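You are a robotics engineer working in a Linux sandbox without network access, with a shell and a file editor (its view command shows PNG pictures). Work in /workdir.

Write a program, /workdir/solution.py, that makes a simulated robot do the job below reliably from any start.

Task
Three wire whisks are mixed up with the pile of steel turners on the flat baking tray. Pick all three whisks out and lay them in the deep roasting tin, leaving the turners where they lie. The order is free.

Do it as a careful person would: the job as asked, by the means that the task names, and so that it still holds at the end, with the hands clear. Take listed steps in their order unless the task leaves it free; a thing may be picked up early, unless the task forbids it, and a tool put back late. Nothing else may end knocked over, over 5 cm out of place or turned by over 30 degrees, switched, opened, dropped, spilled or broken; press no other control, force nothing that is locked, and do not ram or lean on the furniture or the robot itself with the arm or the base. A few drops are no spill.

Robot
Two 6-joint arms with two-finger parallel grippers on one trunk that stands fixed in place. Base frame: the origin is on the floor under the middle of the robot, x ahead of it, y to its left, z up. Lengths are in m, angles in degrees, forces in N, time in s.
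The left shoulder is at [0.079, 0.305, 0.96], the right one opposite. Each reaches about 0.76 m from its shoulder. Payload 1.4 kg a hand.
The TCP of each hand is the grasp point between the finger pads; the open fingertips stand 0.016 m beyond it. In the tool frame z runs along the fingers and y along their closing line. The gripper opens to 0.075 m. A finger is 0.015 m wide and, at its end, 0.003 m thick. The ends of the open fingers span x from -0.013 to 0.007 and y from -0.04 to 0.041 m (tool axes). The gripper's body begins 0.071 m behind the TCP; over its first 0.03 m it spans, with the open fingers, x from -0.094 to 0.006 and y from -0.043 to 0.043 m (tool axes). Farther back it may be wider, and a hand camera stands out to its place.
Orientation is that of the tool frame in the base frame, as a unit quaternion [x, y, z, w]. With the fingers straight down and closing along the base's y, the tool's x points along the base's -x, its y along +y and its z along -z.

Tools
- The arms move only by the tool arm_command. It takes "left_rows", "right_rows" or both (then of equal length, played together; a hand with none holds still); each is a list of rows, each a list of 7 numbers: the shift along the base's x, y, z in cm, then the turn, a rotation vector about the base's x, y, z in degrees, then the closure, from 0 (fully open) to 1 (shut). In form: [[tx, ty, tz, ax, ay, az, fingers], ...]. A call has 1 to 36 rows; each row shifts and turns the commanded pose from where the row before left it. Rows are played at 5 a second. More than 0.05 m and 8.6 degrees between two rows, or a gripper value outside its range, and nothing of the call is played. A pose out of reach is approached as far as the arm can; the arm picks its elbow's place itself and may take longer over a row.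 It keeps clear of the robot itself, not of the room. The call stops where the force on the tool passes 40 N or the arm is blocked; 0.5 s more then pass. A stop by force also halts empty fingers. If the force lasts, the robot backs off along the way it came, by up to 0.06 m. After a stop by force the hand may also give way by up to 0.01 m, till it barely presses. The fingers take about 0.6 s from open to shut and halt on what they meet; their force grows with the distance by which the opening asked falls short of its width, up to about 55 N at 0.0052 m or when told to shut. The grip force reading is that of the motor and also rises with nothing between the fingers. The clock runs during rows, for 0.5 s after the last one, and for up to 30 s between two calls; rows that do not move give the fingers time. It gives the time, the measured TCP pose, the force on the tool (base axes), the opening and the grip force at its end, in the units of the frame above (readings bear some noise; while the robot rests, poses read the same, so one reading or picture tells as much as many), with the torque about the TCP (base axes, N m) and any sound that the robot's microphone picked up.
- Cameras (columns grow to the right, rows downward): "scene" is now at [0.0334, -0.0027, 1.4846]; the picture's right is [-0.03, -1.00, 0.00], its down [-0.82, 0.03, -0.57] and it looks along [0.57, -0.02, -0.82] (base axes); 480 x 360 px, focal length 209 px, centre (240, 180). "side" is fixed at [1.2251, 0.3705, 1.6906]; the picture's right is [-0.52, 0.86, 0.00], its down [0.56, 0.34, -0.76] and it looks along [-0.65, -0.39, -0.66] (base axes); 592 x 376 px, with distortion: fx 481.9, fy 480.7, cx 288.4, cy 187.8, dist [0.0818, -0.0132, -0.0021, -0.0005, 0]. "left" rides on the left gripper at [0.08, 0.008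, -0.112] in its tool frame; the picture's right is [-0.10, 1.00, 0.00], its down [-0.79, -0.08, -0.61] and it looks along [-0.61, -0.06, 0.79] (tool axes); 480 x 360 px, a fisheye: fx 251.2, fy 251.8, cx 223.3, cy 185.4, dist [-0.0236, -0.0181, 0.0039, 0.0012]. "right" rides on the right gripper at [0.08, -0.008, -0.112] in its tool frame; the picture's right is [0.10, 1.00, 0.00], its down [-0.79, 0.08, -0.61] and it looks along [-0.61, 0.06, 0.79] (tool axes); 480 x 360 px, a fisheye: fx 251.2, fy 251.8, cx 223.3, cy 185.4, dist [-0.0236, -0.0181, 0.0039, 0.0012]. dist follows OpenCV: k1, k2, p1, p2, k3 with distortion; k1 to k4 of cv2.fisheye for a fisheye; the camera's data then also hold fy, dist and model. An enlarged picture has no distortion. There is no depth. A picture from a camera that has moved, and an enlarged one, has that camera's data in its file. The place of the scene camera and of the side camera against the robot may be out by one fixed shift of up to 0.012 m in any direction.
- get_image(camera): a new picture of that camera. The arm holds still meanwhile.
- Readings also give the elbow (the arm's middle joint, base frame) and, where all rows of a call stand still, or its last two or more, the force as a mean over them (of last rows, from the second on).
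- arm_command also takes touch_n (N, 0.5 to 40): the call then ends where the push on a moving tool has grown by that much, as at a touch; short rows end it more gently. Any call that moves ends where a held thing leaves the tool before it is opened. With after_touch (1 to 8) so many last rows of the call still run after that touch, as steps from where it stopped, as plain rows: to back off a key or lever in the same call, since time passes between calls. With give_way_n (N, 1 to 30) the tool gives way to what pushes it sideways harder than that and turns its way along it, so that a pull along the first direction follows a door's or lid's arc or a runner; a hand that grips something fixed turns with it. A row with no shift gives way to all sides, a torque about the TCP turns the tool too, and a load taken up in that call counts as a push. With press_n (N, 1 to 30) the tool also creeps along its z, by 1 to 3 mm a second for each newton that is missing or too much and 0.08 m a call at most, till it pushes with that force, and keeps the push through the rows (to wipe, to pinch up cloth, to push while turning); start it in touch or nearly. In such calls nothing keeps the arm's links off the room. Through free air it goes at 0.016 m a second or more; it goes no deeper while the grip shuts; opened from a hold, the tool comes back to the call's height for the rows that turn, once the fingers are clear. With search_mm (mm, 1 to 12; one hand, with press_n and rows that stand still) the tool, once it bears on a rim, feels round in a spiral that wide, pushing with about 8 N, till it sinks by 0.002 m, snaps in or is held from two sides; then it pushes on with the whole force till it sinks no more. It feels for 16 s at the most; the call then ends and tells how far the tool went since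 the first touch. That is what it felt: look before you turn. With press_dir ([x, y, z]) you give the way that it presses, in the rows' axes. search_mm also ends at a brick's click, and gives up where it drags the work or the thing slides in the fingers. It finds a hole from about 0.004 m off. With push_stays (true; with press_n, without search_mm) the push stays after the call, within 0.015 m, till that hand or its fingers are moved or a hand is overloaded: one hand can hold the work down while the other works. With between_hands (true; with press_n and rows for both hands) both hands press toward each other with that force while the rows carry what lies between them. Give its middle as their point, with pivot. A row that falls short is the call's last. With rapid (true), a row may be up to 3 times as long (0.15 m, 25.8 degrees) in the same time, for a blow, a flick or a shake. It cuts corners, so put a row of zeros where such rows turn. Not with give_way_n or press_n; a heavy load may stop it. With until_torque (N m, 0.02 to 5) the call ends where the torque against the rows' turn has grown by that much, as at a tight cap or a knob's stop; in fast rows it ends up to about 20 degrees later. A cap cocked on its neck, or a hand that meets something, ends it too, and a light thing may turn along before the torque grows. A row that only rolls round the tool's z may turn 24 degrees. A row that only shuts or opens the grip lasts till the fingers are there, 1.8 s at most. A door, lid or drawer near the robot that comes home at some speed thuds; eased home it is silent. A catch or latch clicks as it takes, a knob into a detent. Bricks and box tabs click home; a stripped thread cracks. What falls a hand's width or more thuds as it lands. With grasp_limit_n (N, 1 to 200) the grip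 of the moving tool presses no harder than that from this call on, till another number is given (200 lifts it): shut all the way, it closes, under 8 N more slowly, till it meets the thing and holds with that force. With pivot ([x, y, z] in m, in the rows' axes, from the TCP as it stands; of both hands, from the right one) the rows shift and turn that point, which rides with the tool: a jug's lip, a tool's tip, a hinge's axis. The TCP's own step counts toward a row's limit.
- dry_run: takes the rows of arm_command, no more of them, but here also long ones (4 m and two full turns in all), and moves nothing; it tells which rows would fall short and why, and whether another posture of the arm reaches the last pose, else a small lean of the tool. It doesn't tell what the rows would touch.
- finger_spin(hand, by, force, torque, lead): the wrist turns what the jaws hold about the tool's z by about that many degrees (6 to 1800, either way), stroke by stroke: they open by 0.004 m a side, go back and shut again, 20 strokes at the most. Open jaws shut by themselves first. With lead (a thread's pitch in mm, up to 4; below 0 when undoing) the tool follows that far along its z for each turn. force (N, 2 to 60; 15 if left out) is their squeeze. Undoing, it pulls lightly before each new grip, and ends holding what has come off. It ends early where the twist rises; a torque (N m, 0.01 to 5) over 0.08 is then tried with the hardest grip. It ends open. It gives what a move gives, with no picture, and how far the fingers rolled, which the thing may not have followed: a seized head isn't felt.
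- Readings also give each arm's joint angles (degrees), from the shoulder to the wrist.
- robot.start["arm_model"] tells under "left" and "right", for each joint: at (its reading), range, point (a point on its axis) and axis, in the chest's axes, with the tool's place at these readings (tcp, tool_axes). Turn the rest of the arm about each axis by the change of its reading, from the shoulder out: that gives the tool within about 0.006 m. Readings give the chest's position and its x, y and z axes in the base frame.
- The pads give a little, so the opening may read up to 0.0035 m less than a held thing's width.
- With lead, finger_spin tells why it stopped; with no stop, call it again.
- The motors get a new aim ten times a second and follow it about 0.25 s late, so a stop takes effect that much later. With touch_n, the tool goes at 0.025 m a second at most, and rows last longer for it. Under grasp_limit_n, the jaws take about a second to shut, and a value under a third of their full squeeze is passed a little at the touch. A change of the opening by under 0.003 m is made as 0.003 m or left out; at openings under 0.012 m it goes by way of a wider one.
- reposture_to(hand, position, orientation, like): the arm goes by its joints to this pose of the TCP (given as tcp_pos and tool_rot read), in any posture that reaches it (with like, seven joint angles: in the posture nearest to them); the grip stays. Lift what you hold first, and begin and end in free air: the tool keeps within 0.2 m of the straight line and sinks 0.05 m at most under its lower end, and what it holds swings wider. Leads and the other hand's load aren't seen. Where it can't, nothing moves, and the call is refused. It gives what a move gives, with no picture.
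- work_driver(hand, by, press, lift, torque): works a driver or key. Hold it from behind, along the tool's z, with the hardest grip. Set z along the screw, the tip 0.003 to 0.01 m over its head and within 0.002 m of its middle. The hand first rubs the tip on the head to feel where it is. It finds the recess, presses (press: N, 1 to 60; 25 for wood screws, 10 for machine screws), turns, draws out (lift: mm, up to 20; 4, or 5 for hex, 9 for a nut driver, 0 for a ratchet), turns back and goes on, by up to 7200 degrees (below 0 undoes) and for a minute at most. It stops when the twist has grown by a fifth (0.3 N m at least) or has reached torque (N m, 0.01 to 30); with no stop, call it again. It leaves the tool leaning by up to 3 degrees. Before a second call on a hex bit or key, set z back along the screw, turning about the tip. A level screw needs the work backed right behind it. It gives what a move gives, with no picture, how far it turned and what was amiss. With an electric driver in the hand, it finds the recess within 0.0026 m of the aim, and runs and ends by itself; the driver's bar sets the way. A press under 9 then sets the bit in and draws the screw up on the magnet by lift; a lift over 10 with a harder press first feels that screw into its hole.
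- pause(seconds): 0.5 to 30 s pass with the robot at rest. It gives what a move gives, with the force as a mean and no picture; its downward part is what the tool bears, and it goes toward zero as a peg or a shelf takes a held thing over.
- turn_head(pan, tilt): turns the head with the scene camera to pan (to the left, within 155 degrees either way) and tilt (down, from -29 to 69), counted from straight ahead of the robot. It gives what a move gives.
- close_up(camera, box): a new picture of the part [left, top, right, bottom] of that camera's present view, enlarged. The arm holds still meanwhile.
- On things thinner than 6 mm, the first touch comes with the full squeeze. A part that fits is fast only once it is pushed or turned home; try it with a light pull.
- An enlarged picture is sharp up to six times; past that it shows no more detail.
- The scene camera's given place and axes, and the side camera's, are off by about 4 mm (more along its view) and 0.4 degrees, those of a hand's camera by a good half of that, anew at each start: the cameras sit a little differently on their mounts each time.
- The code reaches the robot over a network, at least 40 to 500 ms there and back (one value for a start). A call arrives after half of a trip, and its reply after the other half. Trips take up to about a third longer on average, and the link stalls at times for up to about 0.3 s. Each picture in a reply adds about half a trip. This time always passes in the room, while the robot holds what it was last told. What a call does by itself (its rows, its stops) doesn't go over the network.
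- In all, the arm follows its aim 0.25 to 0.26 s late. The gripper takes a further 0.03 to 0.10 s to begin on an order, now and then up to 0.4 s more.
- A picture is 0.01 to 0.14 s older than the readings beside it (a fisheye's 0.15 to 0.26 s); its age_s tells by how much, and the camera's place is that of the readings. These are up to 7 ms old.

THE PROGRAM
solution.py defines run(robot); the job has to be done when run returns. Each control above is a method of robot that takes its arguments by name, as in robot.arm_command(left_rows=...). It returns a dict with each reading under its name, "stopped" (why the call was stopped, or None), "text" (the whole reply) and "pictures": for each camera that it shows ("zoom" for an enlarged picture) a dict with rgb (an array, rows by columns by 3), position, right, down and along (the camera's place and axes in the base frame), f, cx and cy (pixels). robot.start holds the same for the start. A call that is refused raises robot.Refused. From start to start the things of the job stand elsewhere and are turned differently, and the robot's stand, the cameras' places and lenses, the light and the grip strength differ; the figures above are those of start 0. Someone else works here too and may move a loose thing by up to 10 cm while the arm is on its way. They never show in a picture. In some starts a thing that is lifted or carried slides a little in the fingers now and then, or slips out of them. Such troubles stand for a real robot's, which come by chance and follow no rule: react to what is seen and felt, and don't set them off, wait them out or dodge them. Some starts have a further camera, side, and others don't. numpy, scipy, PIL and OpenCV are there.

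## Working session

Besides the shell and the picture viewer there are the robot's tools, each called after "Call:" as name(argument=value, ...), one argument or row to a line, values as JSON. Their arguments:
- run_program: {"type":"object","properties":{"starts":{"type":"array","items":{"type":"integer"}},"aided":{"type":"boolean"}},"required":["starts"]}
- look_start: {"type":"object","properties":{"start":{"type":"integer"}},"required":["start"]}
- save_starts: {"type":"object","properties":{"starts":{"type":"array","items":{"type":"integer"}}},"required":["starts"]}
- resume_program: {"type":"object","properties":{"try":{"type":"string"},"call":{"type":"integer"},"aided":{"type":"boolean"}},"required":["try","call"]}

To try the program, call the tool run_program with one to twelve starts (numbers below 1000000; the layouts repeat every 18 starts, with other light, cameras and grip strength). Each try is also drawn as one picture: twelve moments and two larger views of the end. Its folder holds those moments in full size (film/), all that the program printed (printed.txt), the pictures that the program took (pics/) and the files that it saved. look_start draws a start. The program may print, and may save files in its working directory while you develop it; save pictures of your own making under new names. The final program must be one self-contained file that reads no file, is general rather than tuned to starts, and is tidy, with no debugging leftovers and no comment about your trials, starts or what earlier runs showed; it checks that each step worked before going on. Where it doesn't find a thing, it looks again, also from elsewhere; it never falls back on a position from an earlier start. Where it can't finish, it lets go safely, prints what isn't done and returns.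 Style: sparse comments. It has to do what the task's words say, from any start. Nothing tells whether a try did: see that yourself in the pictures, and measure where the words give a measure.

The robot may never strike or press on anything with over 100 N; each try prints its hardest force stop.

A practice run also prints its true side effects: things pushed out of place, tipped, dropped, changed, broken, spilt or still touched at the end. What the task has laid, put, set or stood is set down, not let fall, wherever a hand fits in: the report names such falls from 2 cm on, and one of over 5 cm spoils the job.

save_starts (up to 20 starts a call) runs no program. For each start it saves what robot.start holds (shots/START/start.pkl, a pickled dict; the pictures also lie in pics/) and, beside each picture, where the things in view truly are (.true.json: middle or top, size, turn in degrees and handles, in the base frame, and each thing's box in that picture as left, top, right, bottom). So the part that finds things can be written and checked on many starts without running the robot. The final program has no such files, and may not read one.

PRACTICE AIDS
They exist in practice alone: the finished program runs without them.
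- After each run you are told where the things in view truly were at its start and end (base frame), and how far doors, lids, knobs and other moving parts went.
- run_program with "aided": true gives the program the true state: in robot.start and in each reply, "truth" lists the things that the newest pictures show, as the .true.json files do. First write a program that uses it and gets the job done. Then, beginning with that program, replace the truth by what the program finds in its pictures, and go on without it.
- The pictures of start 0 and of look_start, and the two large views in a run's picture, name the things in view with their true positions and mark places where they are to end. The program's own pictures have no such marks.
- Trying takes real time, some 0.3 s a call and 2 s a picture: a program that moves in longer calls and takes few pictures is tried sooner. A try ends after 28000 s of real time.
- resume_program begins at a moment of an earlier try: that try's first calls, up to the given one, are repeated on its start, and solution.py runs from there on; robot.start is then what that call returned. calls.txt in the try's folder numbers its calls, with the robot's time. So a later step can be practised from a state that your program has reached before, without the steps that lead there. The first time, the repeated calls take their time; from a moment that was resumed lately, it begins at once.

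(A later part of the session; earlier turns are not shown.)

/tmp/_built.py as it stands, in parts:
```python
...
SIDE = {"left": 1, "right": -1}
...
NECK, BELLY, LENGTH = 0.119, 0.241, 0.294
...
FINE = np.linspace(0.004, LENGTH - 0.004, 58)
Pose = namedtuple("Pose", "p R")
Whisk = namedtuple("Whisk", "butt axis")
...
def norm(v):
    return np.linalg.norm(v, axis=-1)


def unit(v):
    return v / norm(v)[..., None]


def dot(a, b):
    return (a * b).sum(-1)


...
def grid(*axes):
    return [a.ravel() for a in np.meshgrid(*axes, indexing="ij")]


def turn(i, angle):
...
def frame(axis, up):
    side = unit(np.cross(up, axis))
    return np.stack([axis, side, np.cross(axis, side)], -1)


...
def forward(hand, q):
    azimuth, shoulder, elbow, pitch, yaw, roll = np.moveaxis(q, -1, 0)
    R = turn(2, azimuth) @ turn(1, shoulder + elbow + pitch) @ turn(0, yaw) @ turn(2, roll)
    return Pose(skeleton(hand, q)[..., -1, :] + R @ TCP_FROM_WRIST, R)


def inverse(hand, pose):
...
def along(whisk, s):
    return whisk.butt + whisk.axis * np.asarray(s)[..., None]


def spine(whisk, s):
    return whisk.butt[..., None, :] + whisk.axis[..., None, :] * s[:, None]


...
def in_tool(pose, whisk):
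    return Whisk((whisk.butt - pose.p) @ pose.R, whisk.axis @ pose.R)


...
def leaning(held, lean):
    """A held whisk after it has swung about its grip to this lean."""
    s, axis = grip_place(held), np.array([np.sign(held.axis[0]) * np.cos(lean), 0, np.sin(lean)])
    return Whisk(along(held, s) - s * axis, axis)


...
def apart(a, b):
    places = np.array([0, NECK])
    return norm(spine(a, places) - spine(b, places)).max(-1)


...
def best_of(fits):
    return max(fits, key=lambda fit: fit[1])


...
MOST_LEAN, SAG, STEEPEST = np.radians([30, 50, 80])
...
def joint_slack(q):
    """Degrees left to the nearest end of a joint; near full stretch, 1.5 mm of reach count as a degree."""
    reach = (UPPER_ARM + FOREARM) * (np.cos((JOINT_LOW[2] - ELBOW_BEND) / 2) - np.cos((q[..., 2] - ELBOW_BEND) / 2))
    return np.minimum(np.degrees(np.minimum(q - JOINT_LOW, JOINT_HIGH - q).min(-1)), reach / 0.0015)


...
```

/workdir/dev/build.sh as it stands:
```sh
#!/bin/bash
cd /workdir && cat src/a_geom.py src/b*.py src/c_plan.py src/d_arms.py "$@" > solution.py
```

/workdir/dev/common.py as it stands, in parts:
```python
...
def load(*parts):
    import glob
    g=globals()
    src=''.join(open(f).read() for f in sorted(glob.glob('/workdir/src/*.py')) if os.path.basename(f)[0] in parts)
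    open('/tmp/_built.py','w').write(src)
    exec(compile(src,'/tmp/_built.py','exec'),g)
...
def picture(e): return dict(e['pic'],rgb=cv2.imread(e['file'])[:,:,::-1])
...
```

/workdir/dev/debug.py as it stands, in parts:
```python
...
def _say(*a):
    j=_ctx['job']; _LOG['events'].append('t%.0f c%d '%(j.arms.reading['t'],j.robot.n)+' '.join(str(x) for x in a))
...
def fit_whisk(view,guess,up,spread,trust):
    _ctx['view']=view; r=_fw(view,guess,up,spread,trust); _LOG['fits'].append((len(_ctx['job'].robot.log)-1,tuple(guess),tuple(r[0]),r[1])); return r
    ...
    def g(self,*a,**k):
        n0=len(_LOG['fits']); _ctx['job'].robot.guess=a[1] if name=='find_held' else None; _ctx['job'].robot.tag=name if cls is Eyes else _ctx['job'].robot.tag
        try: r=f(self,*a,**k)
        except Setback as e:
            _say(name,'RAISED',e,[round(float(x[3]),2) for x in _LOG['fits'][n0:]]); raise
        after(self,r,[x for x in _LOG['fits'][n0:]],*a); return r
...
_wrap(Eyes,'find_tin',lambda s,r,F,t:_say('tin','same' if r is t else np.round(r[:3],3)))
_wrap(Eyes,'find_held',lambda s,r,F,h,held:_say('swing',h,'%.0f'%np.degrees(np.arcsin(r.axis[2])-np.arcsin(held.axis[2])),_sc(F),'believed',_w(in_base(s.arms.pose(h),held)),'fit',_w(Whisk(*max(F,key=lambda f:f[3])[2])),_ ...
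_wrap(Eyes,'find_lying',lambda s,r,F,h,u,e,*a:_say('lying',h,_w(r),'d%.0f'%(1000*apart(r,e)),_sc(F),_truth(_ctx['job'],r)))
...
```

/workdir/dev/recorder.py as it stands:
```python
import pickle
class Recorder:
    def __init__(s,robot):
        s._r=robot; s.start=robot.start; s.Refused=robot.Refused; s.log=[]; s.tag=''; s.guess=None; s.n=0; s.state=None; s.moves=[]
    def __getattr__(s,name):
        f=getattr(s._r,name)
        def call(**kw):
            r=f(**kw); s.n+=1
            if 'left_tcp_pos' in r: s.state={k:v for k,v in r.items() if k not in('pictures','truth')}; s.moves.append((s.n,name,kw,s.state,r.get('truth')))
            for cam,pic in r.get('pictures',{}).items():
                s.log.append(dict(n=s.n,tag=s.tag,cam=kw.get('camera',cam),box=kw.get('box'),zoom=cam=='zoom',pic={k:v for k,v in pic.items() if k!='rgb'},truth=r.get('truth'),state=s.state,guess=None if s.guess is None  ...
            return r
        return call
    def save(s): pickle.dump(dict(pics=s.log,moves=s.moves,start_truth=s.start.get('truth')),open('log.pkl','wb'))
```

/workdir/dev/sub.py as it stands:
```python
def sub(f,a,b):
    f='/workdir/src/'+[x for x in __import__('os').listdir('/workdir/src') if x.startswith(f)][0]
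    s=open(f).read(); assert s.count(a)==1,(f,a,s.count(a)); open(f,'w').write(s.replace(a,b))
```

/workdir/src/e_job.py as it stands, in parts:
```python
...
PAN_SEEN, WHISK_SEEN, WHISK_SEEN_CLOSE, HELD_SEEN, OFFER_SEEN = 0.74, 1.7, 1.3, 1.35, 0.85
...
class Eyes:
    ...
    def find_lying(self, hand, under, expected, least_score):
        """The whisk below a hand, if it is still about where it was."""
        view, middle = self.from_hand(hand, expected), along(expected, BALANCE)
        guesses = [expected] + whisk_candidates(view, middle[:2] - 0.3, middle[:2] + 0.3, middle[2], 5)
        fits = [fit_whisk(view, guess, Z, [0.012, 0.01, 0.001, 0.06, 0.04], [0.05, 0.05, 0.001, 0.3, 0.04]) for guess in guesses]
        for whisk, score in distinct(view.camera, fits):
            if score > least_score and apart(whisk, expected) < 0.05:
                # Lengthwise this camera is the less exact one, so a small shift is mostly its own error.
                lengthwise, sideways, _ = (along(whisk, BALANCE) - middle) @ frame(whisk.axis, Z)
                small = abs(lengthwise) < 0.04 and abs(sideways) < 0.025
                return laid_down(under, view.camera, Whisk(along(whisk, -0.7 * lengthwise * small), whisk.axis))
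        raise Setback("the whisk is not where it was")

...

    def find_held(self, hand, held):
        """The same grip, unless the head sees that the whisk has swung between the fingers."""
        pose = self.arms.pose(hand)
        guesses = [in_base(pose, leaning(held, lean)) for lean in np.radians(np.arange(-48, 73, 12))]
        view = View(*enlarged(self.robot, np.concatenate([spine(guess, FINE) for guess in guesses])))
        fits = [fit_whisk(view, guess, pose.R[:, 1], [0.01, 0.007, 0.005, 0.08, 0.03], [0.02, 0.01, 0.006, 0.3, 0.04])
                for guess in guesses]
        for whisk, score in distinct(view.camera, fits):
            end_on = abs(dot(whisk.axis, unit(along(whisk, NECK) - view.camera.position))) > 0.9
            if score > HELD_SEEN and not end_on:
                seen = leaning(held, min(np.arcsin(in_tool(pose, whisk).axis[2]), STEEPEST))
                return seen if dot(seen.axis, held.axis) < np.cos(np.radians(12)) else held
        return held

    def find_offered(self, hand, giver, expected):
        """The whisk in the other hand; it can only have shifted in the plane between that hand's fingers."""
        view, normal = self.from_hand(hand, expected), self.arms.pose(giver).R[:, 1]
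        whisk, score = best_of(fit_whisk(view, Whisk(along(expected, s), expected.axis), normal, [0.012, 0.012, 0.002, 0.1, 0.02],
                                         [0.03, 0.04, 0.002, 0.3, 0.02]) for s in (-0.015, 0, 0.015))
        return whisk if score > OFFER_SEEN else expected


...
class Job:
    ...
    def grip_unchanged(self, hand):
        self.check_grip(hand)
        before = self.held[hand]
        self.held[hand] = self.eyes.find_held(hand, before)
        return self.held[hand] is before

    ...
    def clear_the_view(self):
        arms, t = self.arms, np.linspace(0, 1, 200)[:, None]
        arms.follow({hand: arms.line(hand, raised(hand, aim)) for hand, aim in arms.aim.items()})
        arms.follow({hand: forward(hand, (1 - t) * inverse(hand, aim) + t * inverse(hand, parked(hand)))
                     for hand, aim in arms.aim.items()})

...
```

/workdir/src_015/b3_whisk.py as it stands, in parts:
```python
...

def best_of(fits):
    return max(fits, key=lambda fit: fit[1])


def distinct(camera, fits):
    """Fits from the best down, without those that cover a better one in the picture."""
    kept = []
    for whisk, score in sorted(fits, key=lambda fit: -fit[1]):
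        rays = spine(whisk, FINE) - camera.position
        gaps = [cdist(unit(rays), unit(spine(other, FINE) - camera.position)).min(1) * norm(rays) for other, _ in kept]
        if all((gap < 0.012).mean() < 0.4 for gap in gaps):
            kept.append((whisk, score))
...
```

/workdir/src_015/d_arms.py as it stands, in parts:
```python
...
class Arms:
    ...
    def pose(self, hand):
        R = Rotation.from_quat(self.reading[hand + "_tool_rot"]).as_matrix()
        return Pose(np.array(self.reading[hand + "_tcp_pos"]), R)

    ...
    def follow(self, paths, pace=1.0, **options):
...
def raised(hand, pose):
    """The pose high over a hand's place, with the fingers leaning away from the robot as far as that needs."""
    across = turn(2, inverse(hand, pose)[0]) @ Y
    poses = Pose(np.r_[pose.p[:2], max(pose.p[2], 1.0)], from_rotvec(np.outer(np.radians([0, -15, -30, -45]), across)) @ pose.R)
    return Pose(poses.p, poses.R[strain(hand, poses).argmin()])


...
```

View /workdir/dev/t_017.png

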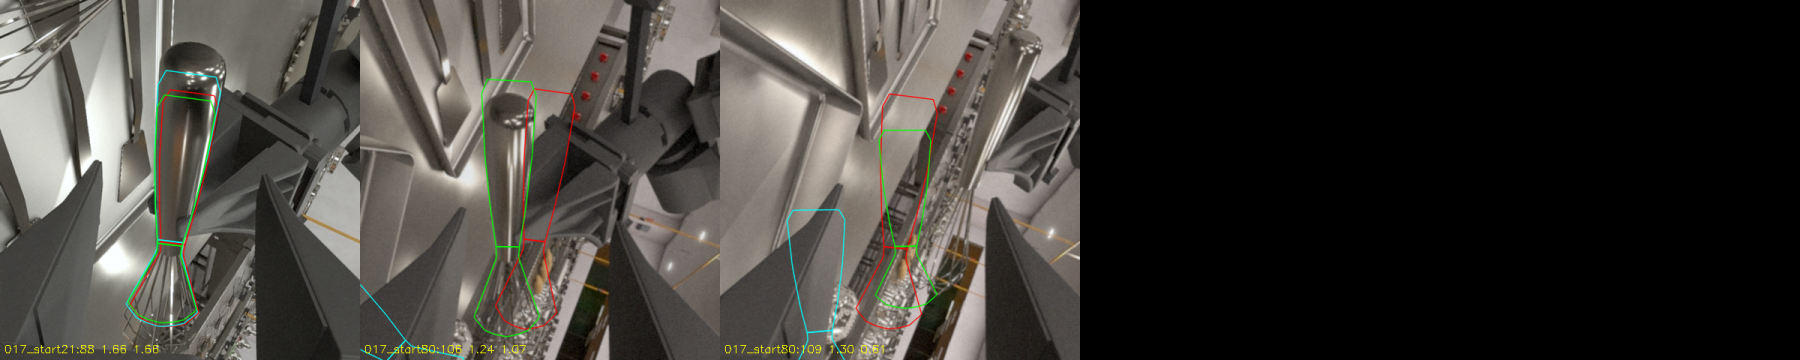

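```bash
cd /workdir; cat > /tmp/e.py <<'E'
exec(open('/workdir/dev/sub.py').read())
sub('e','''    def find_held(self, hand, held):''','''    def find_held(self, hand, held, lying):''')
sub('e','''        for whisk, score in distinct(view.camera, fits):
            end_on = abs(dot(whisk.axis, unit(along(whisk, NECK) - view.camera.position))) > 0.9
            if score > HELD_SEEN and not end_on:
                seen = leaning(held, min(np.arcsin(in_tool(pose, whisk).axis[2]), STEEPEST))
                return seen if dot(seen.axis, held.axis) < np.cos(np.radians(12)) else held
        return held
''','''        # Neither a whisk that lies behind the hand nor one seen end-on counts.
        fits = distinct(view.camera, fits, lying)
        leans = [np.arcsin(in_tool(pose, whisk).axis[2]) for whisk, score in fits
                 if score > HELD_SEEN and abs(dot(whisk.axis, unit(pose.p - view.camera.position))) < 0.9]
        before = np.arcsin(held.axis[2])
        lean = min(leans, key=lambda lean: abs(lean - before), default=before)
        return leaning(held, min(lean, STEEPEST)) if abs(lean - before) > np.radians(12) else held
''')
sub('e','self.eyes.find_held(hand, before)','self.eyes.find_held(hand, before, self.scene.whisks)')
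sub('e','''        whisk, score = best_of(fit_whisk(view, Whisk(along(expected, s), expected.axis), normal, [0.012, 0.012, 0.002, 0.1, 0.02],
                                         [0.03, 0.04, 0.002, 0.3, 0.02]) for s in (-0.015, 0, 0.015))
        return whisk if score > OFFER_SEEN else expected
''','''        shifts = np.stack(grid([-0.015, 0, 0.015], [-0.016, 0, 0.016], [0]), -1) @ frame(expected.axis, normal).T
        fits = [fit_whisk(view, Whisk(expected.butt + shift, expected.axis), normal, [0.01, 0.008, 0.002, 0.1, 0.02],
                          [0.03, 0.015, 0.002, 0.3, 0.02]) for shift in shifts]
        fits = [fit for fit in fits if apart(fit[0], expected) < 0.045]
        return max(fits + [(expected, OFFER_SEEN)], key=lambda fit: fit[1])[0]
''')
sub('b3','''def best_of(fits):
    return max(fits, key=lambda fit: fit[1])


def distinct(camera, fits):
    """Fits from the best down, without those that cover a better one in the picture."""
    kept = []
    for whisk, score in sorted(fits, key=lambda fit: -fit[1]):
        rays = spine(whisk, FINE) - camera.position
        gaps = [cdist(unit(rays), unit(spine(other, FINE) - camera.position)).min(1) * norm(rays) for other, _ in kept]
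''','''def distinct(camera, fits, known=()):
    """Fits from the best down, without those that cover a better one or a known whisk in the picture."""
    kept = []
    for whisk, score in sorted(fits, key=lambda fit: -fit[1]):
        rays = spine(whisk, FINE) - camera.position
        others = [*known, *(other for other, _ in kept)]
        gaps = [cdist(unit(rays), unit(spine(other, FINE) - camera.position)).min(1) * norm(rays) for other in others]
''')
s=open('/workdir/dev/debug.py').read()
s=s.replace("lambda s,r,F,h,held:_say('swing'","lambda s,r,F,h,held,*a:_say('swing'")
open('/workdir/dev/debug.py','w').write(s)
E
python3 /tmp/e.py; grep -n best_of src/*.py; echo "def best_of(fits): return max(fits,key=lambda f:f[1])" >> dev/common.py; dev/build.sh src/e_job.py dev/recorder.py dev/debug.py; python3 -c "import solution"; tail -32 runs/017_start81/events.txt | cut -c1-250
```

```text
t374 c198 routed left w 0.0179 believed (0.571 0.298 1.035 y-91 t3)
t378 c200 reach left [ 6.  2. 11.] lag [ 4.  3. 13.] F [0.5, 0.2, 5.0]
t380 c202 grip left 0.042 0.0414 F [-3.5, -1.5, 0.6]
t380 c202 set down left cost3.6 (0.573 0.299 0.896 y-90 t5)
t391 c205 recovered
t391 c215 survey tin [ 0.687 -0.143  2.539] tray [ 0.564  0.299 -0.005] (0.613 -0.173 0.887 y-24 t5) (0.702 -0.042 0.887 y-34 t5) (0.565 0.302 0.895 y-101 t5) [2.45, 2.39, 2.27, 1.45, 1.41] TRUE (0.710 -0.039 0.882 y-37 t120) (0.565 0.298 0.901 y-101
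t391 c215 choose ('left', 0.6, '(0.565 0.302 0.895 y-101 t5)', 's0.093', 'ax', [-1.0, 0.0, 0.0], 'roll15')
t408 c218 lying left (0.574 0.297 0.895 y-102 t5) d12 [2.05, 1.56, 1.23, 1.03] TRUE (0.565 0.298 0.901 y-101 t3)
t411 c221 centre (0.571 0.298 0.895 y-101 t5) d4 [1.87]
t414 c222 reach left [ 0. -1.  3.] lag [ 2.  2. 11.] F [2.5, 0.3, 3.5]
t415 c223 grip left 0 0.0186 F [-3.8, 0.3, 2.4]
t428 c226 routed left w 0.0186 believed (0.526 0.004 1.045 y1 t-1)
t428 c228 swing left 28 [1.71, 1.65, 0.83, 0.56] believed (0.526 0.004 1.045 y1 t-1) fit (0.549 -0.036 1.029 y-26 t-10) TRUE (0.534 0.013 1.032 y-6 t79)
t433 c230 routed left w 0.0186 believed (0.519 -0.034 1.039 y-28 t-3)
t433 c232 swing left -23 [1.52, 1.38, 0.71, 0.49] believed (0.519 -0.034 1.039 y-28 t-3) fit (0.519 -0.008 1.045 y-6 t2) TRUE (0.534 -0.003 1.033 y-10 t80)
t438 c234 routed left w 0.0186 believed (0.525 -0.001 1.035 y-0 t-3)
t438 c236 swing left 0 [1.6, 1.52, 0.89, 0.73] believed (0.525 -0.001 1.035 y-0 t-3) fit (0.519 0.002 1.032 y-0 t-7) TRUE (0.531 0.009 1.022 y-3 t79)
t447 c239 offered (0.520 0.002 1.033 y4 t-7) exp (0.525 -0.001 1.035 y-0 t-3) s0.098 [1.41] TRUE (0.532 0.010 1.022 y-3 t79)
t449 c240 reach right [-2.  1. -3.] lag [-1. -1. -1.] F [-7.4, -1.4, -2.6]
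t449 c242 offered (0.515 0.001 1.032 y6 t-8) exp (0.520 0.002 1.033 y4 t-7) s0.102 [1.52] TRUE (0.532 0.010 1.022 y-3 t79)
t452 c243 reach right [-2. -2.  1.] lag [-3. -3.  0.] F [-4.2, -2.0, -0.6]
t453 c244 reach right [1. 0. 0.] lag [-2. -2.  0.] F [-4.3, -1.1, 0.3]
t455 c245 grip right 0 0.0201 F [-2.9, -1.4, 0.7]
t456 c246 grip left 0.042 0.0426 F [4.8, -1.0, -0.5]
t466 c249 handed over cost4.7 taken s0.039 [-0.94  0.    0.34] roll70
t471 c251 routed right w 0.0198 believed (0.635 -0.157 1.056 y-34 t18)
t471 c256 tin same
t477 c258 reach right [-3. -0.  4.] lag [-8.  1. -0.] F [-4.0, 0.1, -0.3]
t478 c259 grip right 0.042 0.0418 F [2.2, 0.8, 0.9]
t478 c259 set down right cost4.7 (0.709 -0.141 0.888 y-29 t5)
t489 c272 survey tin [ 0.687 -0.143  2.539] tray [ 0.564  0.299 -0.004] (0.613 -0.173 0.887 y-24 t5) (0.702 -0.042 0.887 y-34 t5) (0.706 -0.146 0.887 y-30 t5) [2.49, 2.34, 2.25, 1.45, 1.41] TRUE (0.710 -0.039 0.882 y-37 t120) (0.714 -0.142 0.882 y-33
t489 c272 choose None
```

```bash
cd /workdir; cat > dev/t22.py <<'E'
exec(open('/workdir/dev/common.py').read()); load('a','b','c')
import glob
n=0
for d in sorted(glob.glob('runs/0*_*')):
    try: L=pickle.load(open(d+'/log.pkl','rb')); P=L['pics']; S=L['start_truth']; P[0]['truth'][0]
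    except Exception: continue
    n+=1
    seen={}
    for e in P:
        for t in e['truth'] or []:
            if t['name'] in('whisk',): continue
            c=np.array(t.get('centre',t.get('top')))
            ref=[np.array(s.get('centre',s.get('top'))) for s in S if s['name']==t['name']]
            if not ref: continue
            dd=min(norm(c-r) for r in ref)
            if dd>0.012 and dd>seen.get(t['name'],(0,))[0]+.005: seen[t['name']]=(round(dd,3),e['n'])
    # whisks: survey -> first hand look
    last=None; out=[]
    for e in P:
        W=[np.array(t['centre']) for t in e['truth'] or [] if t['name']=='whisk']
        if e['tag']=='survey': last=(last or [])+W if prev=='survey' else W
        elif e['tag'] in('find_lying','centre_on') and last:
            for w in W:
                dd=min(norm(w-l) for l in last)
                if dd>0.01: out.append((e['n'],round(dd,3)))
        prev=e['tag']
    if seen or out: print(d[5:],seen,out[:3])
print(n)
E
sed -i 's/^n=0/n=0; prev=None/' dev/t22.py; python3 dev/t22.py
```

```text
008_start0 {'turner': (np.float64(0.065), 215), 'baking tray': (np.float64(0.06), 215), 'sheet': (np.float64(0.053), 270), 'roasting tin': (np.float64(0.053), 280)} []
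015_start41 {'sheet': (np.float64(0.083), 90), 'roasting tin': (np.float64(0.083), 90)} []
91
```

Call:
run_program(
  starts=[80,81,82,83,84,85,86,87,88,89,90,91],
  aided=true,
)

```text
start 80: the program ran to its end; ended at 351 s after 189 calls; force stops 0; side effects: none; picture: runs/018_start80/film.png
truly, at the start (base frame, m): whisk middle [0.591, 0.264, 0.895], turned -87.0 degrees; sheet top [0.532, -0.218, 0.864], turned -57.0 degrees; whisk middle [0.499, 0.256, 0.9], turned -90.0 degrees; whisk middle [0.394, 0.265, 0.896], turned -86.0 degrees; turner middle [0.505, 0.265, 0.87], turned -180.0 degrees; turner middle [0.505, 0.355, 0.87], turned 0.0 degrees; roasting tin middle [0.532, -0.218, 0.885], turned -57.0 degrees; baking tray middle [0.515, 0.266, 0.87], turned 0.0 degrees; turner middle [0.505, 0.175, 0.87], turned 0.0 degrees
truly, at the end (base frame, m): whisk middle [0.58, -0.14, 0.882], turned -55.0 degrees; sheet top [0.532, -0.218, 0.864], turned -57.0 degrees; whisk middle [0.535, -0.225, 0.878], turned -58.0 degrees; whisk middle [0.491, -0.308, 0.882], turned -60.0 degrees
Setback: stopped in row 5 (left hand): the held thing left the tool; the commanded pose is now the measured one.
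Done: all three whisks lie in the tin.

start 81: the program ran to its end; ended at 286 s after 162 calls; force stops 0; side effects: none; picture: runs/018_start81/film.png
truly, at the start (base frame, m): whisk middle [0.641, 0.293, 0.895], turned -87.0 degrees; sheet top [0.689, -0.145, 0.864], turned -34.0 degrees; whisk middle [0.549, 0.286, 0.9], turned -90.0 degrees; whisk middle [0.444, 0.294, 0.896], turned -85.0 degrees; turner middle [0.555, 0.294, 0.87], turned -180.0 degrees; baking tray middle [0.565, 0.295, 0.87], turned 0.0 degrees; turner middle [0.555, 0.384, 0.87], turned 0.0 degrees; turner middle [0.555, 0.204, 0.87], turned 0.0 degrees; roasting tin middle [0.689, -0.145, 0.885], turned -34.0 degrees
truly, at the end (base frame, m): whisk middle [0.679, -0.114, 0.882], turned -30.0 degrees; sheet top [0.689, -0.145, 0.864], turned -34.0 degrees; whisk middle [0.715, -0.029, 0.882], turned -34.0 degrees; whisk middle [0.614, -0.174, 0.882], turned -30.0 degrees
Done: all three whisks lie in the tin.

start 82: the program ran to its end; ended at 247 s after 177 calls; force stops 0; side effects: none; picture: runs/018_start82/film.png
truly, at the start (base frame, m): whisk middle [0.59, 0.457, 0.895], turned -87.0 degrees; sheet top [0.545, 0.02, 0.864], turned 82.0 degrees; whisk middle [0.499, 0.449, 0.9], turned -90.0 degrees; whisk middle [0.394, 0.458, 0.896], turned -86.0 degrees; turner middle [0.505, 0.368, 0.87], turned 0.0 degrees; turner middle [0.505, 0.458, 0.87], turned -180.0 degrees; baking tray middle [0.515, 0.459, 0.87], turned 0.0 degrees; roasting tin middle [0.545, 0.02, 0.885], turned 82.0 degrees; turner middle [0.505, 0.548, 0.87], turned 0.0 degrees
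truly, at the end (base frame, m): whisk middle [0.463, 0.067, 0.892], turned -98.0 degrees; sheet top [0.545, 0.02, 0.864], turned 82.0 degrees; whisk middle [0.541, 0.057, 0.888], turned 84.0 degrees; whisk middle [0.648, 0.041, 0.888], turned -98.0 degrees
Setback: stopped in row 8 (left hand): the held thing left the tool; the commanded pose is now the measured one.
Setback: stopped in row 7 (left hand): the held thing left the tool; the commanded pose is now the measured one.
Done: all three whisks lie in the tin.

start 83: the program ran to its end; ended at 272 s after 152 calls; force stops 0; side effects: none; picture: runs/018_start83/film.png
truly, at the start (base frame, m): whisk middle [0.601, 0.119, 0.895], turned -87.0 degrees; sheet top [0.554, -0.29, 0.864], turned -86.0 degrees; whisk middle [0.509, 0.112, 0.9], turned -90.0 degrees; whisk middle [0.403, 0.12, 0.896], turned -86.0 degrees; turner middle [0.515, 0.12, 0.87], turned -180.0 degrees; turner middle [0.515, 0.21, 0.87], turned 0.0 degrees; roasting tin middle [0.554, -0.29, 0.885], turned -86.0 degrees; baking tray middle [0.525, 0.121, 0.87], turned 0.0 degrees; turner middle [0.515, 0.03, 0.87], turned 0.0 degrees
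truly, at the end (base frame, m): whisk middle [0.649, -0.27, 0.878], turned 84.0 degrees; sheet top [0.554, -0.29, 0.864], turned -86.0 degrees; whisk middle [0.558, -0.271, 0.878], turned 92.0 degrees; whisk middle [0.455, -0.285, 0.888], turned 90.0 degrees
Done: all three whisks lie in the tin.

start 84: the program ran to its end; ended at 259 s after 175 calls; force stops 0; side effects: none; picture: runs/018_start84/film.png
truly, at the start (base frame, m): whisk middle [0.59, 0.08, 0.895], turned -87.0 degrees; sheet top [0.571, -0.304, 0.864], turned -16.0 degrees; whisk middle [0.499, 0.072, 0.9], turned -90.0 degrees; whisk middle [0.394, 0.081, 0.896], turned -86.0 degrees; roasting tin middle [0.571, -0.304, 0.885], turned -16.0 degrees; turner middle [0.505, 0.171, 0.87], turned 0.0 degrees; turner middle [0.505, 0.081, 0.87], turned -180.0 degrees; baking tray middle [0.515, 0.082, 0.87], turned 0.0 degrees; turner middle [0.505, -0.009, 0.87], turned 0.0 degrees
truly, at the end (base frame, m): whisk middle [0.604, -0.202, 0.878], turned -12.0 degrees; sheet top [0.571, -0.304, 0.864], turned -16.0 degrees; whisk middle [0.593, -0.401, 0.882], turned -20.0 degrees; whisk middle [0.613, -0.308, 0.882], turned -19.0 degrees
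Done: all three whisks lie in the tin.

start 85: the program ran to its end; ended at 234 s after 149 calls; force stops 0; side effects: none; picture: runs/018_start85/film.png
truly, at the start (base frame, m): whisk middle [0.59, 0.091, 0.895], turned -87.0 degrees; sheet top [0.553, -0.237, 0.864], turned -179.0 degrees; whisk middle [0.5, 0.083, 0.9], turned -90.0 degrees; whisk middle [0.394, 0.092, 0.896], turned -86.0 degrees; roasting tin middle [0.553, -0.237, 0.885], turned -179.0 degrees; turner middle [0.505, 0.182, 0.87], turned 0.0 degrees; turner middle [0.505, 0.092, 0.87], turned -180.0 degrees; baking tray middle [0.515, 0.093, 0.87], turned 0.0 degrees; turner middle [0.505, 0.002, 0.87], turned 0.0 degrees
truly, at the end (base frame, m): whisk middle [0.529, -0.152, 0.888], turned -6.0 degrees; sheet top [0.553, -0.237, 0.864], turned -179.0 degrees; whisk middle [0.587, -0.264, 0.882], turned -9.0 degrees; whisk middle [0.569, -0.333, 0.882], turned -7.0 degrees
Done: all three whisks lie in the tin.

start 86: the program ran to its end; ended at 257 s after 158 calls; force stops 0; side effects: none; picture: runs/018_start86/film.png
truly, at the start (base frame, m): whisk middle [0.591, 0.307, 0.895], turned -87.0 degrees; sheet top [0.545, -0.151, 0.864], turned -101.0 degrees; whisk middle [0.499, 0.299, 0.9], turned -90.0 degrees; whisk middle [0.394, 0.308, 0.896], turned -85.0 degrees; roasting tin middle [0.545, -0.151, 0.885], turned -101.0 degrees; turner middle [0.505, 0.308, 0.87], turned -180.0 degrees; baking tray middle [0.515, 0.309, 0.87], turned 0.0 degrees; turner middle [0.505, 0.398, 0.87], turned 0.0 degrees; turner middle [0.505, 0.218, 0.87], turned 0.0 degrees
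truly, at the end (base frame, m): whisk middle [0.629, -0.214, 0.878], turned 74.0 degrees; sheet top [0.545, -0.151, 0.864], turned -101.0 degrees; whisk middle [0.54, -0.183, 0.882], turned 75.0 degrees; whisk middle [0.488, -0.1, 0.892], turned -100.0 degrees
Done: all three whisks lie in the tin.

start 87: the program ran to its end; ended at 370 s after 199 calls; force stops 0; side effects: none; picture: runs/018_start87/film.png
truly, at the start (base frame, m): whisk middle [0.641, 0.17, 0.895], turned -87.0 degrees; sheet top [0.557, -0.267, 0.864], turned -74.0 degrees; whisk middle [0.549, 0.162, 0.9], turned -90.0 degrees; whisk middle [0.443, 0.171, 0.896], turned -85.0 degrees; roasting tin middle [0.557, -0.267, 0.885], turned -74.0 degrees; turner middle [0.555, 0.171, 0.87], turned -180.0 degrees; turner middle [0.555, 0.261, 0.87], turned 0.0 degrees; baking tray middle [0.565, 0.172, 0.87], turned 0.0 degrees; turner middle [0.555, 0.081, 0.87], turned 0.0 degrees
truly, at the end (base frame, m): whisk middle [0.564, -0.23, 0.882], turned -75.0 degrees; sheet top [0.557, -0.267, 0.864], turned -74.0 degrees; whisk middle [0.661, -0.266, 0.882], turned -78.0 degrees; whisk middle [0.508, -0.315, 0.878], turned -65.0 degrees
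Setback: stopped in row 6 (left hand): the held thing left the tool; the commanded pose is now the measured one.
Done: all three whisks lie in the tin.

start 88: the program ran to its end; ended at 232 s after 150 calls; force stops 0; side effects: none; picture: runs/018_start88/film.png
truly, at the start (base frame, m): whisk middle [0.591, 0.107, 0.895], turned -87.0 degrees; sheet top [0.559, -0.219, 0.864], turned 1.0 degrees; whisk middle [0.499, 0.1, 0.9], turned -90.0 degrees; whisk middle [0.394, 0.108, 0.896], turned -86.0 degrees; roasting tin middle [0.559, -0.219, 0.885], turned 1.0 degrees; turner middle [0.505, 0.198, 0.87], turned 0.0 degrees; turner middle [0.505, 0.108, 0.87], turned -180.0 degrees; baking tray middle [0.515, 0.109, 0.87], turned 0.0 degrees; turner middle [0.505, 0.018, 0.87], turned 0.0 degrees
truly, at the end (base frame, m): whisk middle [0.54, -0.112, 0.888], turned 0.0 degrees; sheet top [0.559, -0.219, 0.864], turned 1.0 degrees; whisk middle [0.558, -0.288, 0.878], turned 3.0 degrees; whisk middle [0.572, -0.19, 0.882], turned 1.0 degrees
Done: all three whisks lie in the tin.

start 89: the program ran to its end; ended at 253 s after 137 calls; force stops 0; side effects: none; picture: runs/018_start89/film.png
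truly, at the start (base frame, m): whisk middle [0.591, 0.158, 0.895], turned -87.0 degrees; sheet top [0.5, -0.233, 0.864], turned 2.0 degrees; whisk middle [0.499, 0.15, 0.9], turned -90.0 degrees; whisk middle [0.394, 0.159, 0.896], turned -85.0 degrees; roasting tin middle [0.5, -0.233, 0.885], turned 2.0 degrees; turner middle [0.505, 0.249, 0.87], turned 0.0 degrees; turner middle [0.505, 0.159, 0.87], turned -180.0 degrees; baking tray middle [0.515, 0.16, 0.87], turned 0.0 degrees; turner middle [0.505, 0.069, 0.87], turned 0.0 degrees
truly, at the end (base frame, m): whisk middle [0.496, -0.13, 0.888], turned -1.0 degrees; sheet top [0.5, -0.233, 0.864], turned 2.0 degrees; whisk middle [0.546, -0.214, 0.882], turned -2.0 degrees; whisk middle [0.484, -0.306, 0.892], turned 176.0 degrees
Done: all three whisks lie in the tin.

start 90: the program ran to its end; ended at 281 s after 168 calls; force stops 0; side effects: none; picture: runs/018_start90/film.png
truly, at the start (base frame, m): whisk middle [0.591, 0.277, 0.895], turned -87.0 degrees; sheet top [0.632, -0.172, 0.864], turned -148.0 degrees; whisk middle [0.499, 0.269, 0.9], turned -90.0 degrees; whisk middle [0.394, 0.278, 0.896], turned -86.0 degrees; turner middle [0.505, 0.278, 0.87], turned -180.0 degrees; turner middle [0.505, 0.368, 0.87], turned 0.0 degrees; baking tray middle [0.515, 0.279, 0.87], turned 0.0 degrees; turner middle [0.505, 0.188, 0.87], turned 0.0 degrees; roasting tin middle [0.632, -0.172, 0.885], turned -148.0 degrees
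truly, at the end (base frame, m): whisk middle [0.627, -0.213, 0.882], turned 23.0 degrees; sheet top [0.632, -0.172, 0.864], turned -148.0 degrees; whisk middle [0.658, -0.27, 0.882], turned 24.0 degrees; whisk middle [0.579, -0.105, 0.882], turned 27.0 degrees
Done: all three whisks lie in the tin.

start 91: the program ran to its end; ended at 199 s after 132 calls; force stops 0; side effects: none; picture: runs/018_start91/film.png
truly, at the start (base frame, m): whisk middle [0.641, 0.101, 0.895], turned -87.0 degrees; sheet top [0.542, -0.331, 0.864], turned -45.0 degrees; whisk middle [0.549, 0.093, 0.9], turned -90.0 degrees; whisk middle [0.444, 0.102, 0.896], turned -86.0 degrees; roasting tin middle [0.542, -0.331, 0.885], turned -45.0 degrees; turner middle [0.555, 0.192, 0.87], turned 0.0 degrees; turner middle [0.555, 0.102, 0.87], turned -180.0 degrees; baking tray middle [0.565, 0.103, 0.87], turned 0.0 degrees; turner middle [0.555, 0.012, 0.87], turned 0.0 degrees
truly, at the end (base frame, m): whisk middle [0.592, -0.238, 0.878], turned -43.0 degrees; sheet top [0.542, -0.331, 0.864], turned -45.0 degrees; whisk middle [0.512, -0.325, 0.888], turned 134.0 degrees; whisk middle [0.445, -0.391, 0.888], turned 135.0 degrees
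Done: all three whisks lie in the tin.
```

```bash
cd /workdir; cp -r src src_018; cat > dev/exp_lookout.py <<'E'
def run(robot):
    rec=Recorder(robot); j=Job(rec); j.clear_the_view(); arms=j.arms; t=np.linspace(0,1,200)[:,None]
    for x,y in ((0.4,0.42),(0.48,0.3),(0.4,0.15)):
        goals={h:raised(h,Pose(np.array([x,y*SIDE[h],1.08]),turn(1,np.pi))) for h in SIDE}
        print({h:(joint_slack(inverse(h,g)),g.R[:,2]) for h,g in goals.items()})
        arms.follow({h:forward(h,(1-t)*inverse(h,arms.aim[h])+t*inverse(h,goals[h])) for h in SIDE})
        for h in SIDE:
            rec.get_image(camera=h)
            for box in ([0,0,300,300],[150,0,450,300],[60,0,420,360]):
                rec.close_up(camera=h,box=box)
    rec.save()
E
dev/build.sh src/e_job.py dev/recorder.py dev/exp_lookout.py
```

```text
(no output)
```

Call:
run_program(
  starts=[0,1,7,12],
  aided=true,
)

```text
start 0: the program ran to its end; ended at 20 s after 29 calls; force stops 0; side effects: none; picture: runs/019_start0/film.png
truly, at the start (base frame, m): whisk middle [0.591, 0.277, 0.895], turned -87.0 degrees; sheet top [0.632, -0.172, 0.864], turned -148.0 degrees; whisk middle [0.499, 0.27, 0.9], turned -90.0 degrees; whisk middle [0.394, 0.278, 0.896], turned -86.0 degrees; turner middle [0.505, 0.278, 0.87], turned -180.0 degrees; turner middle [0.505, 0.368, 0.87], turned 0.0 degrees; baking tray middle [0.515, 0.279, 0.87], turned 0.0 degrees; turner middle [0.505, 0.188, 0.87], turned 0.0 degrees; roasting tin middle [0.632, -0.172, 0.885], turned -148.0 degrees
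truly, at the end (base frame, m): whisk middle [0.591, 0.277, 0.895], turned -87.0 degrees; sheet top [0.632, -0.172, 0.864], turned -148.0 degrees; whisk middle [0.496, 0.255, 0.9], turned -90.0 degrees; whisk middle [0.394, 0.278, 0.896], turned -86.0 degrees; turner middle [0.505, 0.188, 0.87], turned 0.0 degrees; turner middle [0.505, 0.278, 0.87], turned -180.0 degrees; baking tray middle [0.515, 0.279, 0.87], turned 0.0 degrees; roasting tin middle [0.632, -0.172, 0.885], turned -148.0 degrees; turner middle [0.505, 0.368, 0.87], turned 0.0 degrees
{'left': (np.float64(21.866398706769), array([ 0.47723999,  0.1491375 , -0.8660254 ])), 'right': (np.float64(21.866398706769), array([ 0.47723999, -0.1491375 , -0.8660254 ]))}
{'left': (np.float64(18.209060714827384), array([ 0.5      ,  0.       , -0.8660254])), 'right': (np.float64(18.209060714827384), array([ 0.5      ,  0.       , -0.8660254]))}
{'left': (np.float64(21.75797014506372), array([ 0.46572867, -0.18192526, -0.8660254 ])), 'right': (np.float64(21.75797014506372), array([ 0.46572867,  0.18192526, -0.8660254 ]))}

start 1: the program ran to its end; ended at 33 s after 29 calls; force stops 0; side effects: none; picture: runs/019_start1/film.png
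truly, at the start (base frame, m): whisk middle [0.641, 0.101, 0.895], turned -87.0 degrees; sheet top [0.542, -0.331, 0.864], turned -45.0 degrees; whisk middle [0.549, 0.093, 0.9], turned -90.0 degrees; whisk middle [0.444, 0.102, 0.896], turned -86.0 degrees; roasting tin middle [0.542, -0.331, 0.885], turned -45.0 degrees; turner middle [0.555, 0.192, 0.87], turned 0.0 degrees; turner middle [0.555, 0.102, 0.87], turned -180.0 degrees; baking tray middle [0.565, 0.103, 0.87], turned 0.0 degrees; turner middle [0.555, 0.012, 0.87], turned 0.0 degrees
truly, at the end (base frame, m): whisk middle [0.641, 0.101, 0.895], turned -87.0 degrees; sheet top [0.542, -0.331, 0.864], turned -45.0 degrees; whisk middle [0.546, 0.079, 0.9], turned -90.0 degrees; whisk middle [0.444, 0.102, 0.896], turned -86.0 degrees; turner middle [0.555, 0.102, 0.87], turned -180.0 degrees; baking tray middle [0.565, 0.103, 0.87], turned 0.0 degrees; turner middle [0.555, 0.192, 0.87], turned 0.0 degrees; turner middle [0.555, 0.012, 0.87], turned 0.0 degrees; roasting tin middle [0.542, -0.331, 0.885], turned -45.0 degrees
{'left': (np.float64(21.866398706769), array([ 0.47723999,  0.1491375 , -0.8660254 ])), 'right': (np.float64(21.866398706769), array([ 0.47723999, -0.1491375 , -0.8660254 ]))}
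{'left': (np.float64(18.209060714827384), array([ 0.5      ,  0.       , -0.8660254])), 'right': (np.float64(18.209060714827384), array([ 0.5      ,  0.       , -0.8660254]))}
{'left': (np.float64(21.75797014506372), array([ 0.46572867, -0.18192526, -0.8660254 ])), 'right': (np.float64(21.75797014506372), array([ 0.46572867,  0.18192526, -0.8660254 ]))}

start 7: the program ran to its end; ended at 22 s after 29 calls; force stops 0; side effects: none; picture: runs/019_start7/film.png
truly, at the start (base frame, m): whisk middle [0.591, 0.485, 0.895], turned -87.0 degrees; sheet top [0.676, 0.116, 0.864], turned 13.0 degrees; whisk middle [0.498, 0.474, 0.9], turned -90.0 degrees; whisk middle [0.393, 0.486, 0.896], turned -85.0 degrees; turner middle [0.505, 0.486, 0.87], turned -180.0 degrees; turner middle [0.505, 0.576, 0.87], turned 0.0 degrees; baking tray middle [0.515, 0.487, 0.87], turned 0.0 degrees; turner middle [0.505, 0.396, 0.87], turned 0.0 degrees
truly, at the end (base frame, m): whisk middle [0.591, 0.485, 0.895], turned -87.0 degrees; sheet top [0.676, 0.116, 0.864], turned 13.0 degrees; whisk middle [0.496, 0.463, 0.9], turned -90.0 degrees; whisk middle [0.393, 0.486, 0.896], turned -86.0 degrees; roasting tin middle [0.676, 0.116, 0.885], turned 13.0 degrees; turner middle [0.505, 0.396, 0.87], turned 0.0 degrees; turner middle [0.505, 0.486, 0.87], turned -180.0 degrees; baking tray middle [0.515, 0.487, 0.87], turned 0.0 degrees
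{'left': (np.float64(21.866398706769), array([ 0.47723999,  0.1491375 , -0.8660254 ])), 'right': (np.float64(21.866398706769), array([ 0.47723999, -0.1491375 , -0.8660254 ]))}
{'left': (np.float64(18.209060714827384), array([ 0.5      ,  0.       , -0.8660254])), 'right': (np.float64(18.209060714827384), array([ 0.5      ,  0.       , -0.8660254]))}
{'left': (np.float64(21.75797014506372), array([ 0.46572867, -0.18192526, -0.8660254 ])), 'right': (np.float64(21.75797014506372), array([ 0.46572867,  0.18192526, -0.8660254 ]))}

start 12: the program ran to its end; ended at 21 s after 29 calls; force stops 0; side effects: none; picture: runs/019_start12/film.png
truly, at the start (base frame, m): whisk middle [0.59, 0.08, 0.895], turned -87.0 degrees; sheet top [0.571, -0.304, 0.864], turned -16.0 degrees; whisk middle [0.499, 0.072, 0.9], turned -90.0 degrees; whisk middle [0.394, 0.081, 0.896], turned -86.0 degrees; roasting tin middle [0.571, -0.304, 0.885], turned -16.0 degrees; turner middle [0.505, 0.171, 0.87], turned 0.0 degrees; turner middle [0.505, 0.081, 0.87], turned -180.0 degrees; baking tray middle [0.515, 0.082, 0.87], turned 0.0 degrees; turner middle [0.505, -0.009, 0.87], turned 0.0 degrees
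truly, at the end (base frame, m): whisk middle [0.59, 0.08, 0.895], turned -87.0 degrees; sheet top [0.571, -0.304, 0.864], turned -16.0 degrees; whisk middle [0.496, 0.058, 0.9], turned -90.0 degrees; whisk middle [0.394, 0.081, 0.896], turned -86.0 degrees; turner middle [0.505, 0.081, 0.87], turned -180.0 degrees; turner middle [0.505, 0.171, 0.87], turned 0.0 degrees; baking tray middle [0.515, 0.082, 0.87], turned 0.0 degrees; turner middle [0.505, -0.009, 0.87], turned 0.0 degrees; roasting tin middle [0.571, -0.304, 0.885], turned -16.0 degrees
{'left': (np.float64(21.866398706769), array([ 0.47723999,  0.1491375 , -0.8660254 ])), 'right': (np.float64(21.866398706769), array([ 0.47723999, -0.1491375 , -0.8660254 ]))}
{'left': (np.float64(18.209060714827384), array([ 0.5      ,  0.       , -0.8660254])), 'right': (np.float64(18.209060714827384), array([ 0.5      ,  0.       , -0.8660254]))}
{'left': (np.float64(21.75797014506372), array([ 0.46572867, -0.18192526, -0.8660254 ])), 'right': (np.float64(21.75797014506372), array([ 0.46572867,  0.18192526, -0.8660254 ]))}
```

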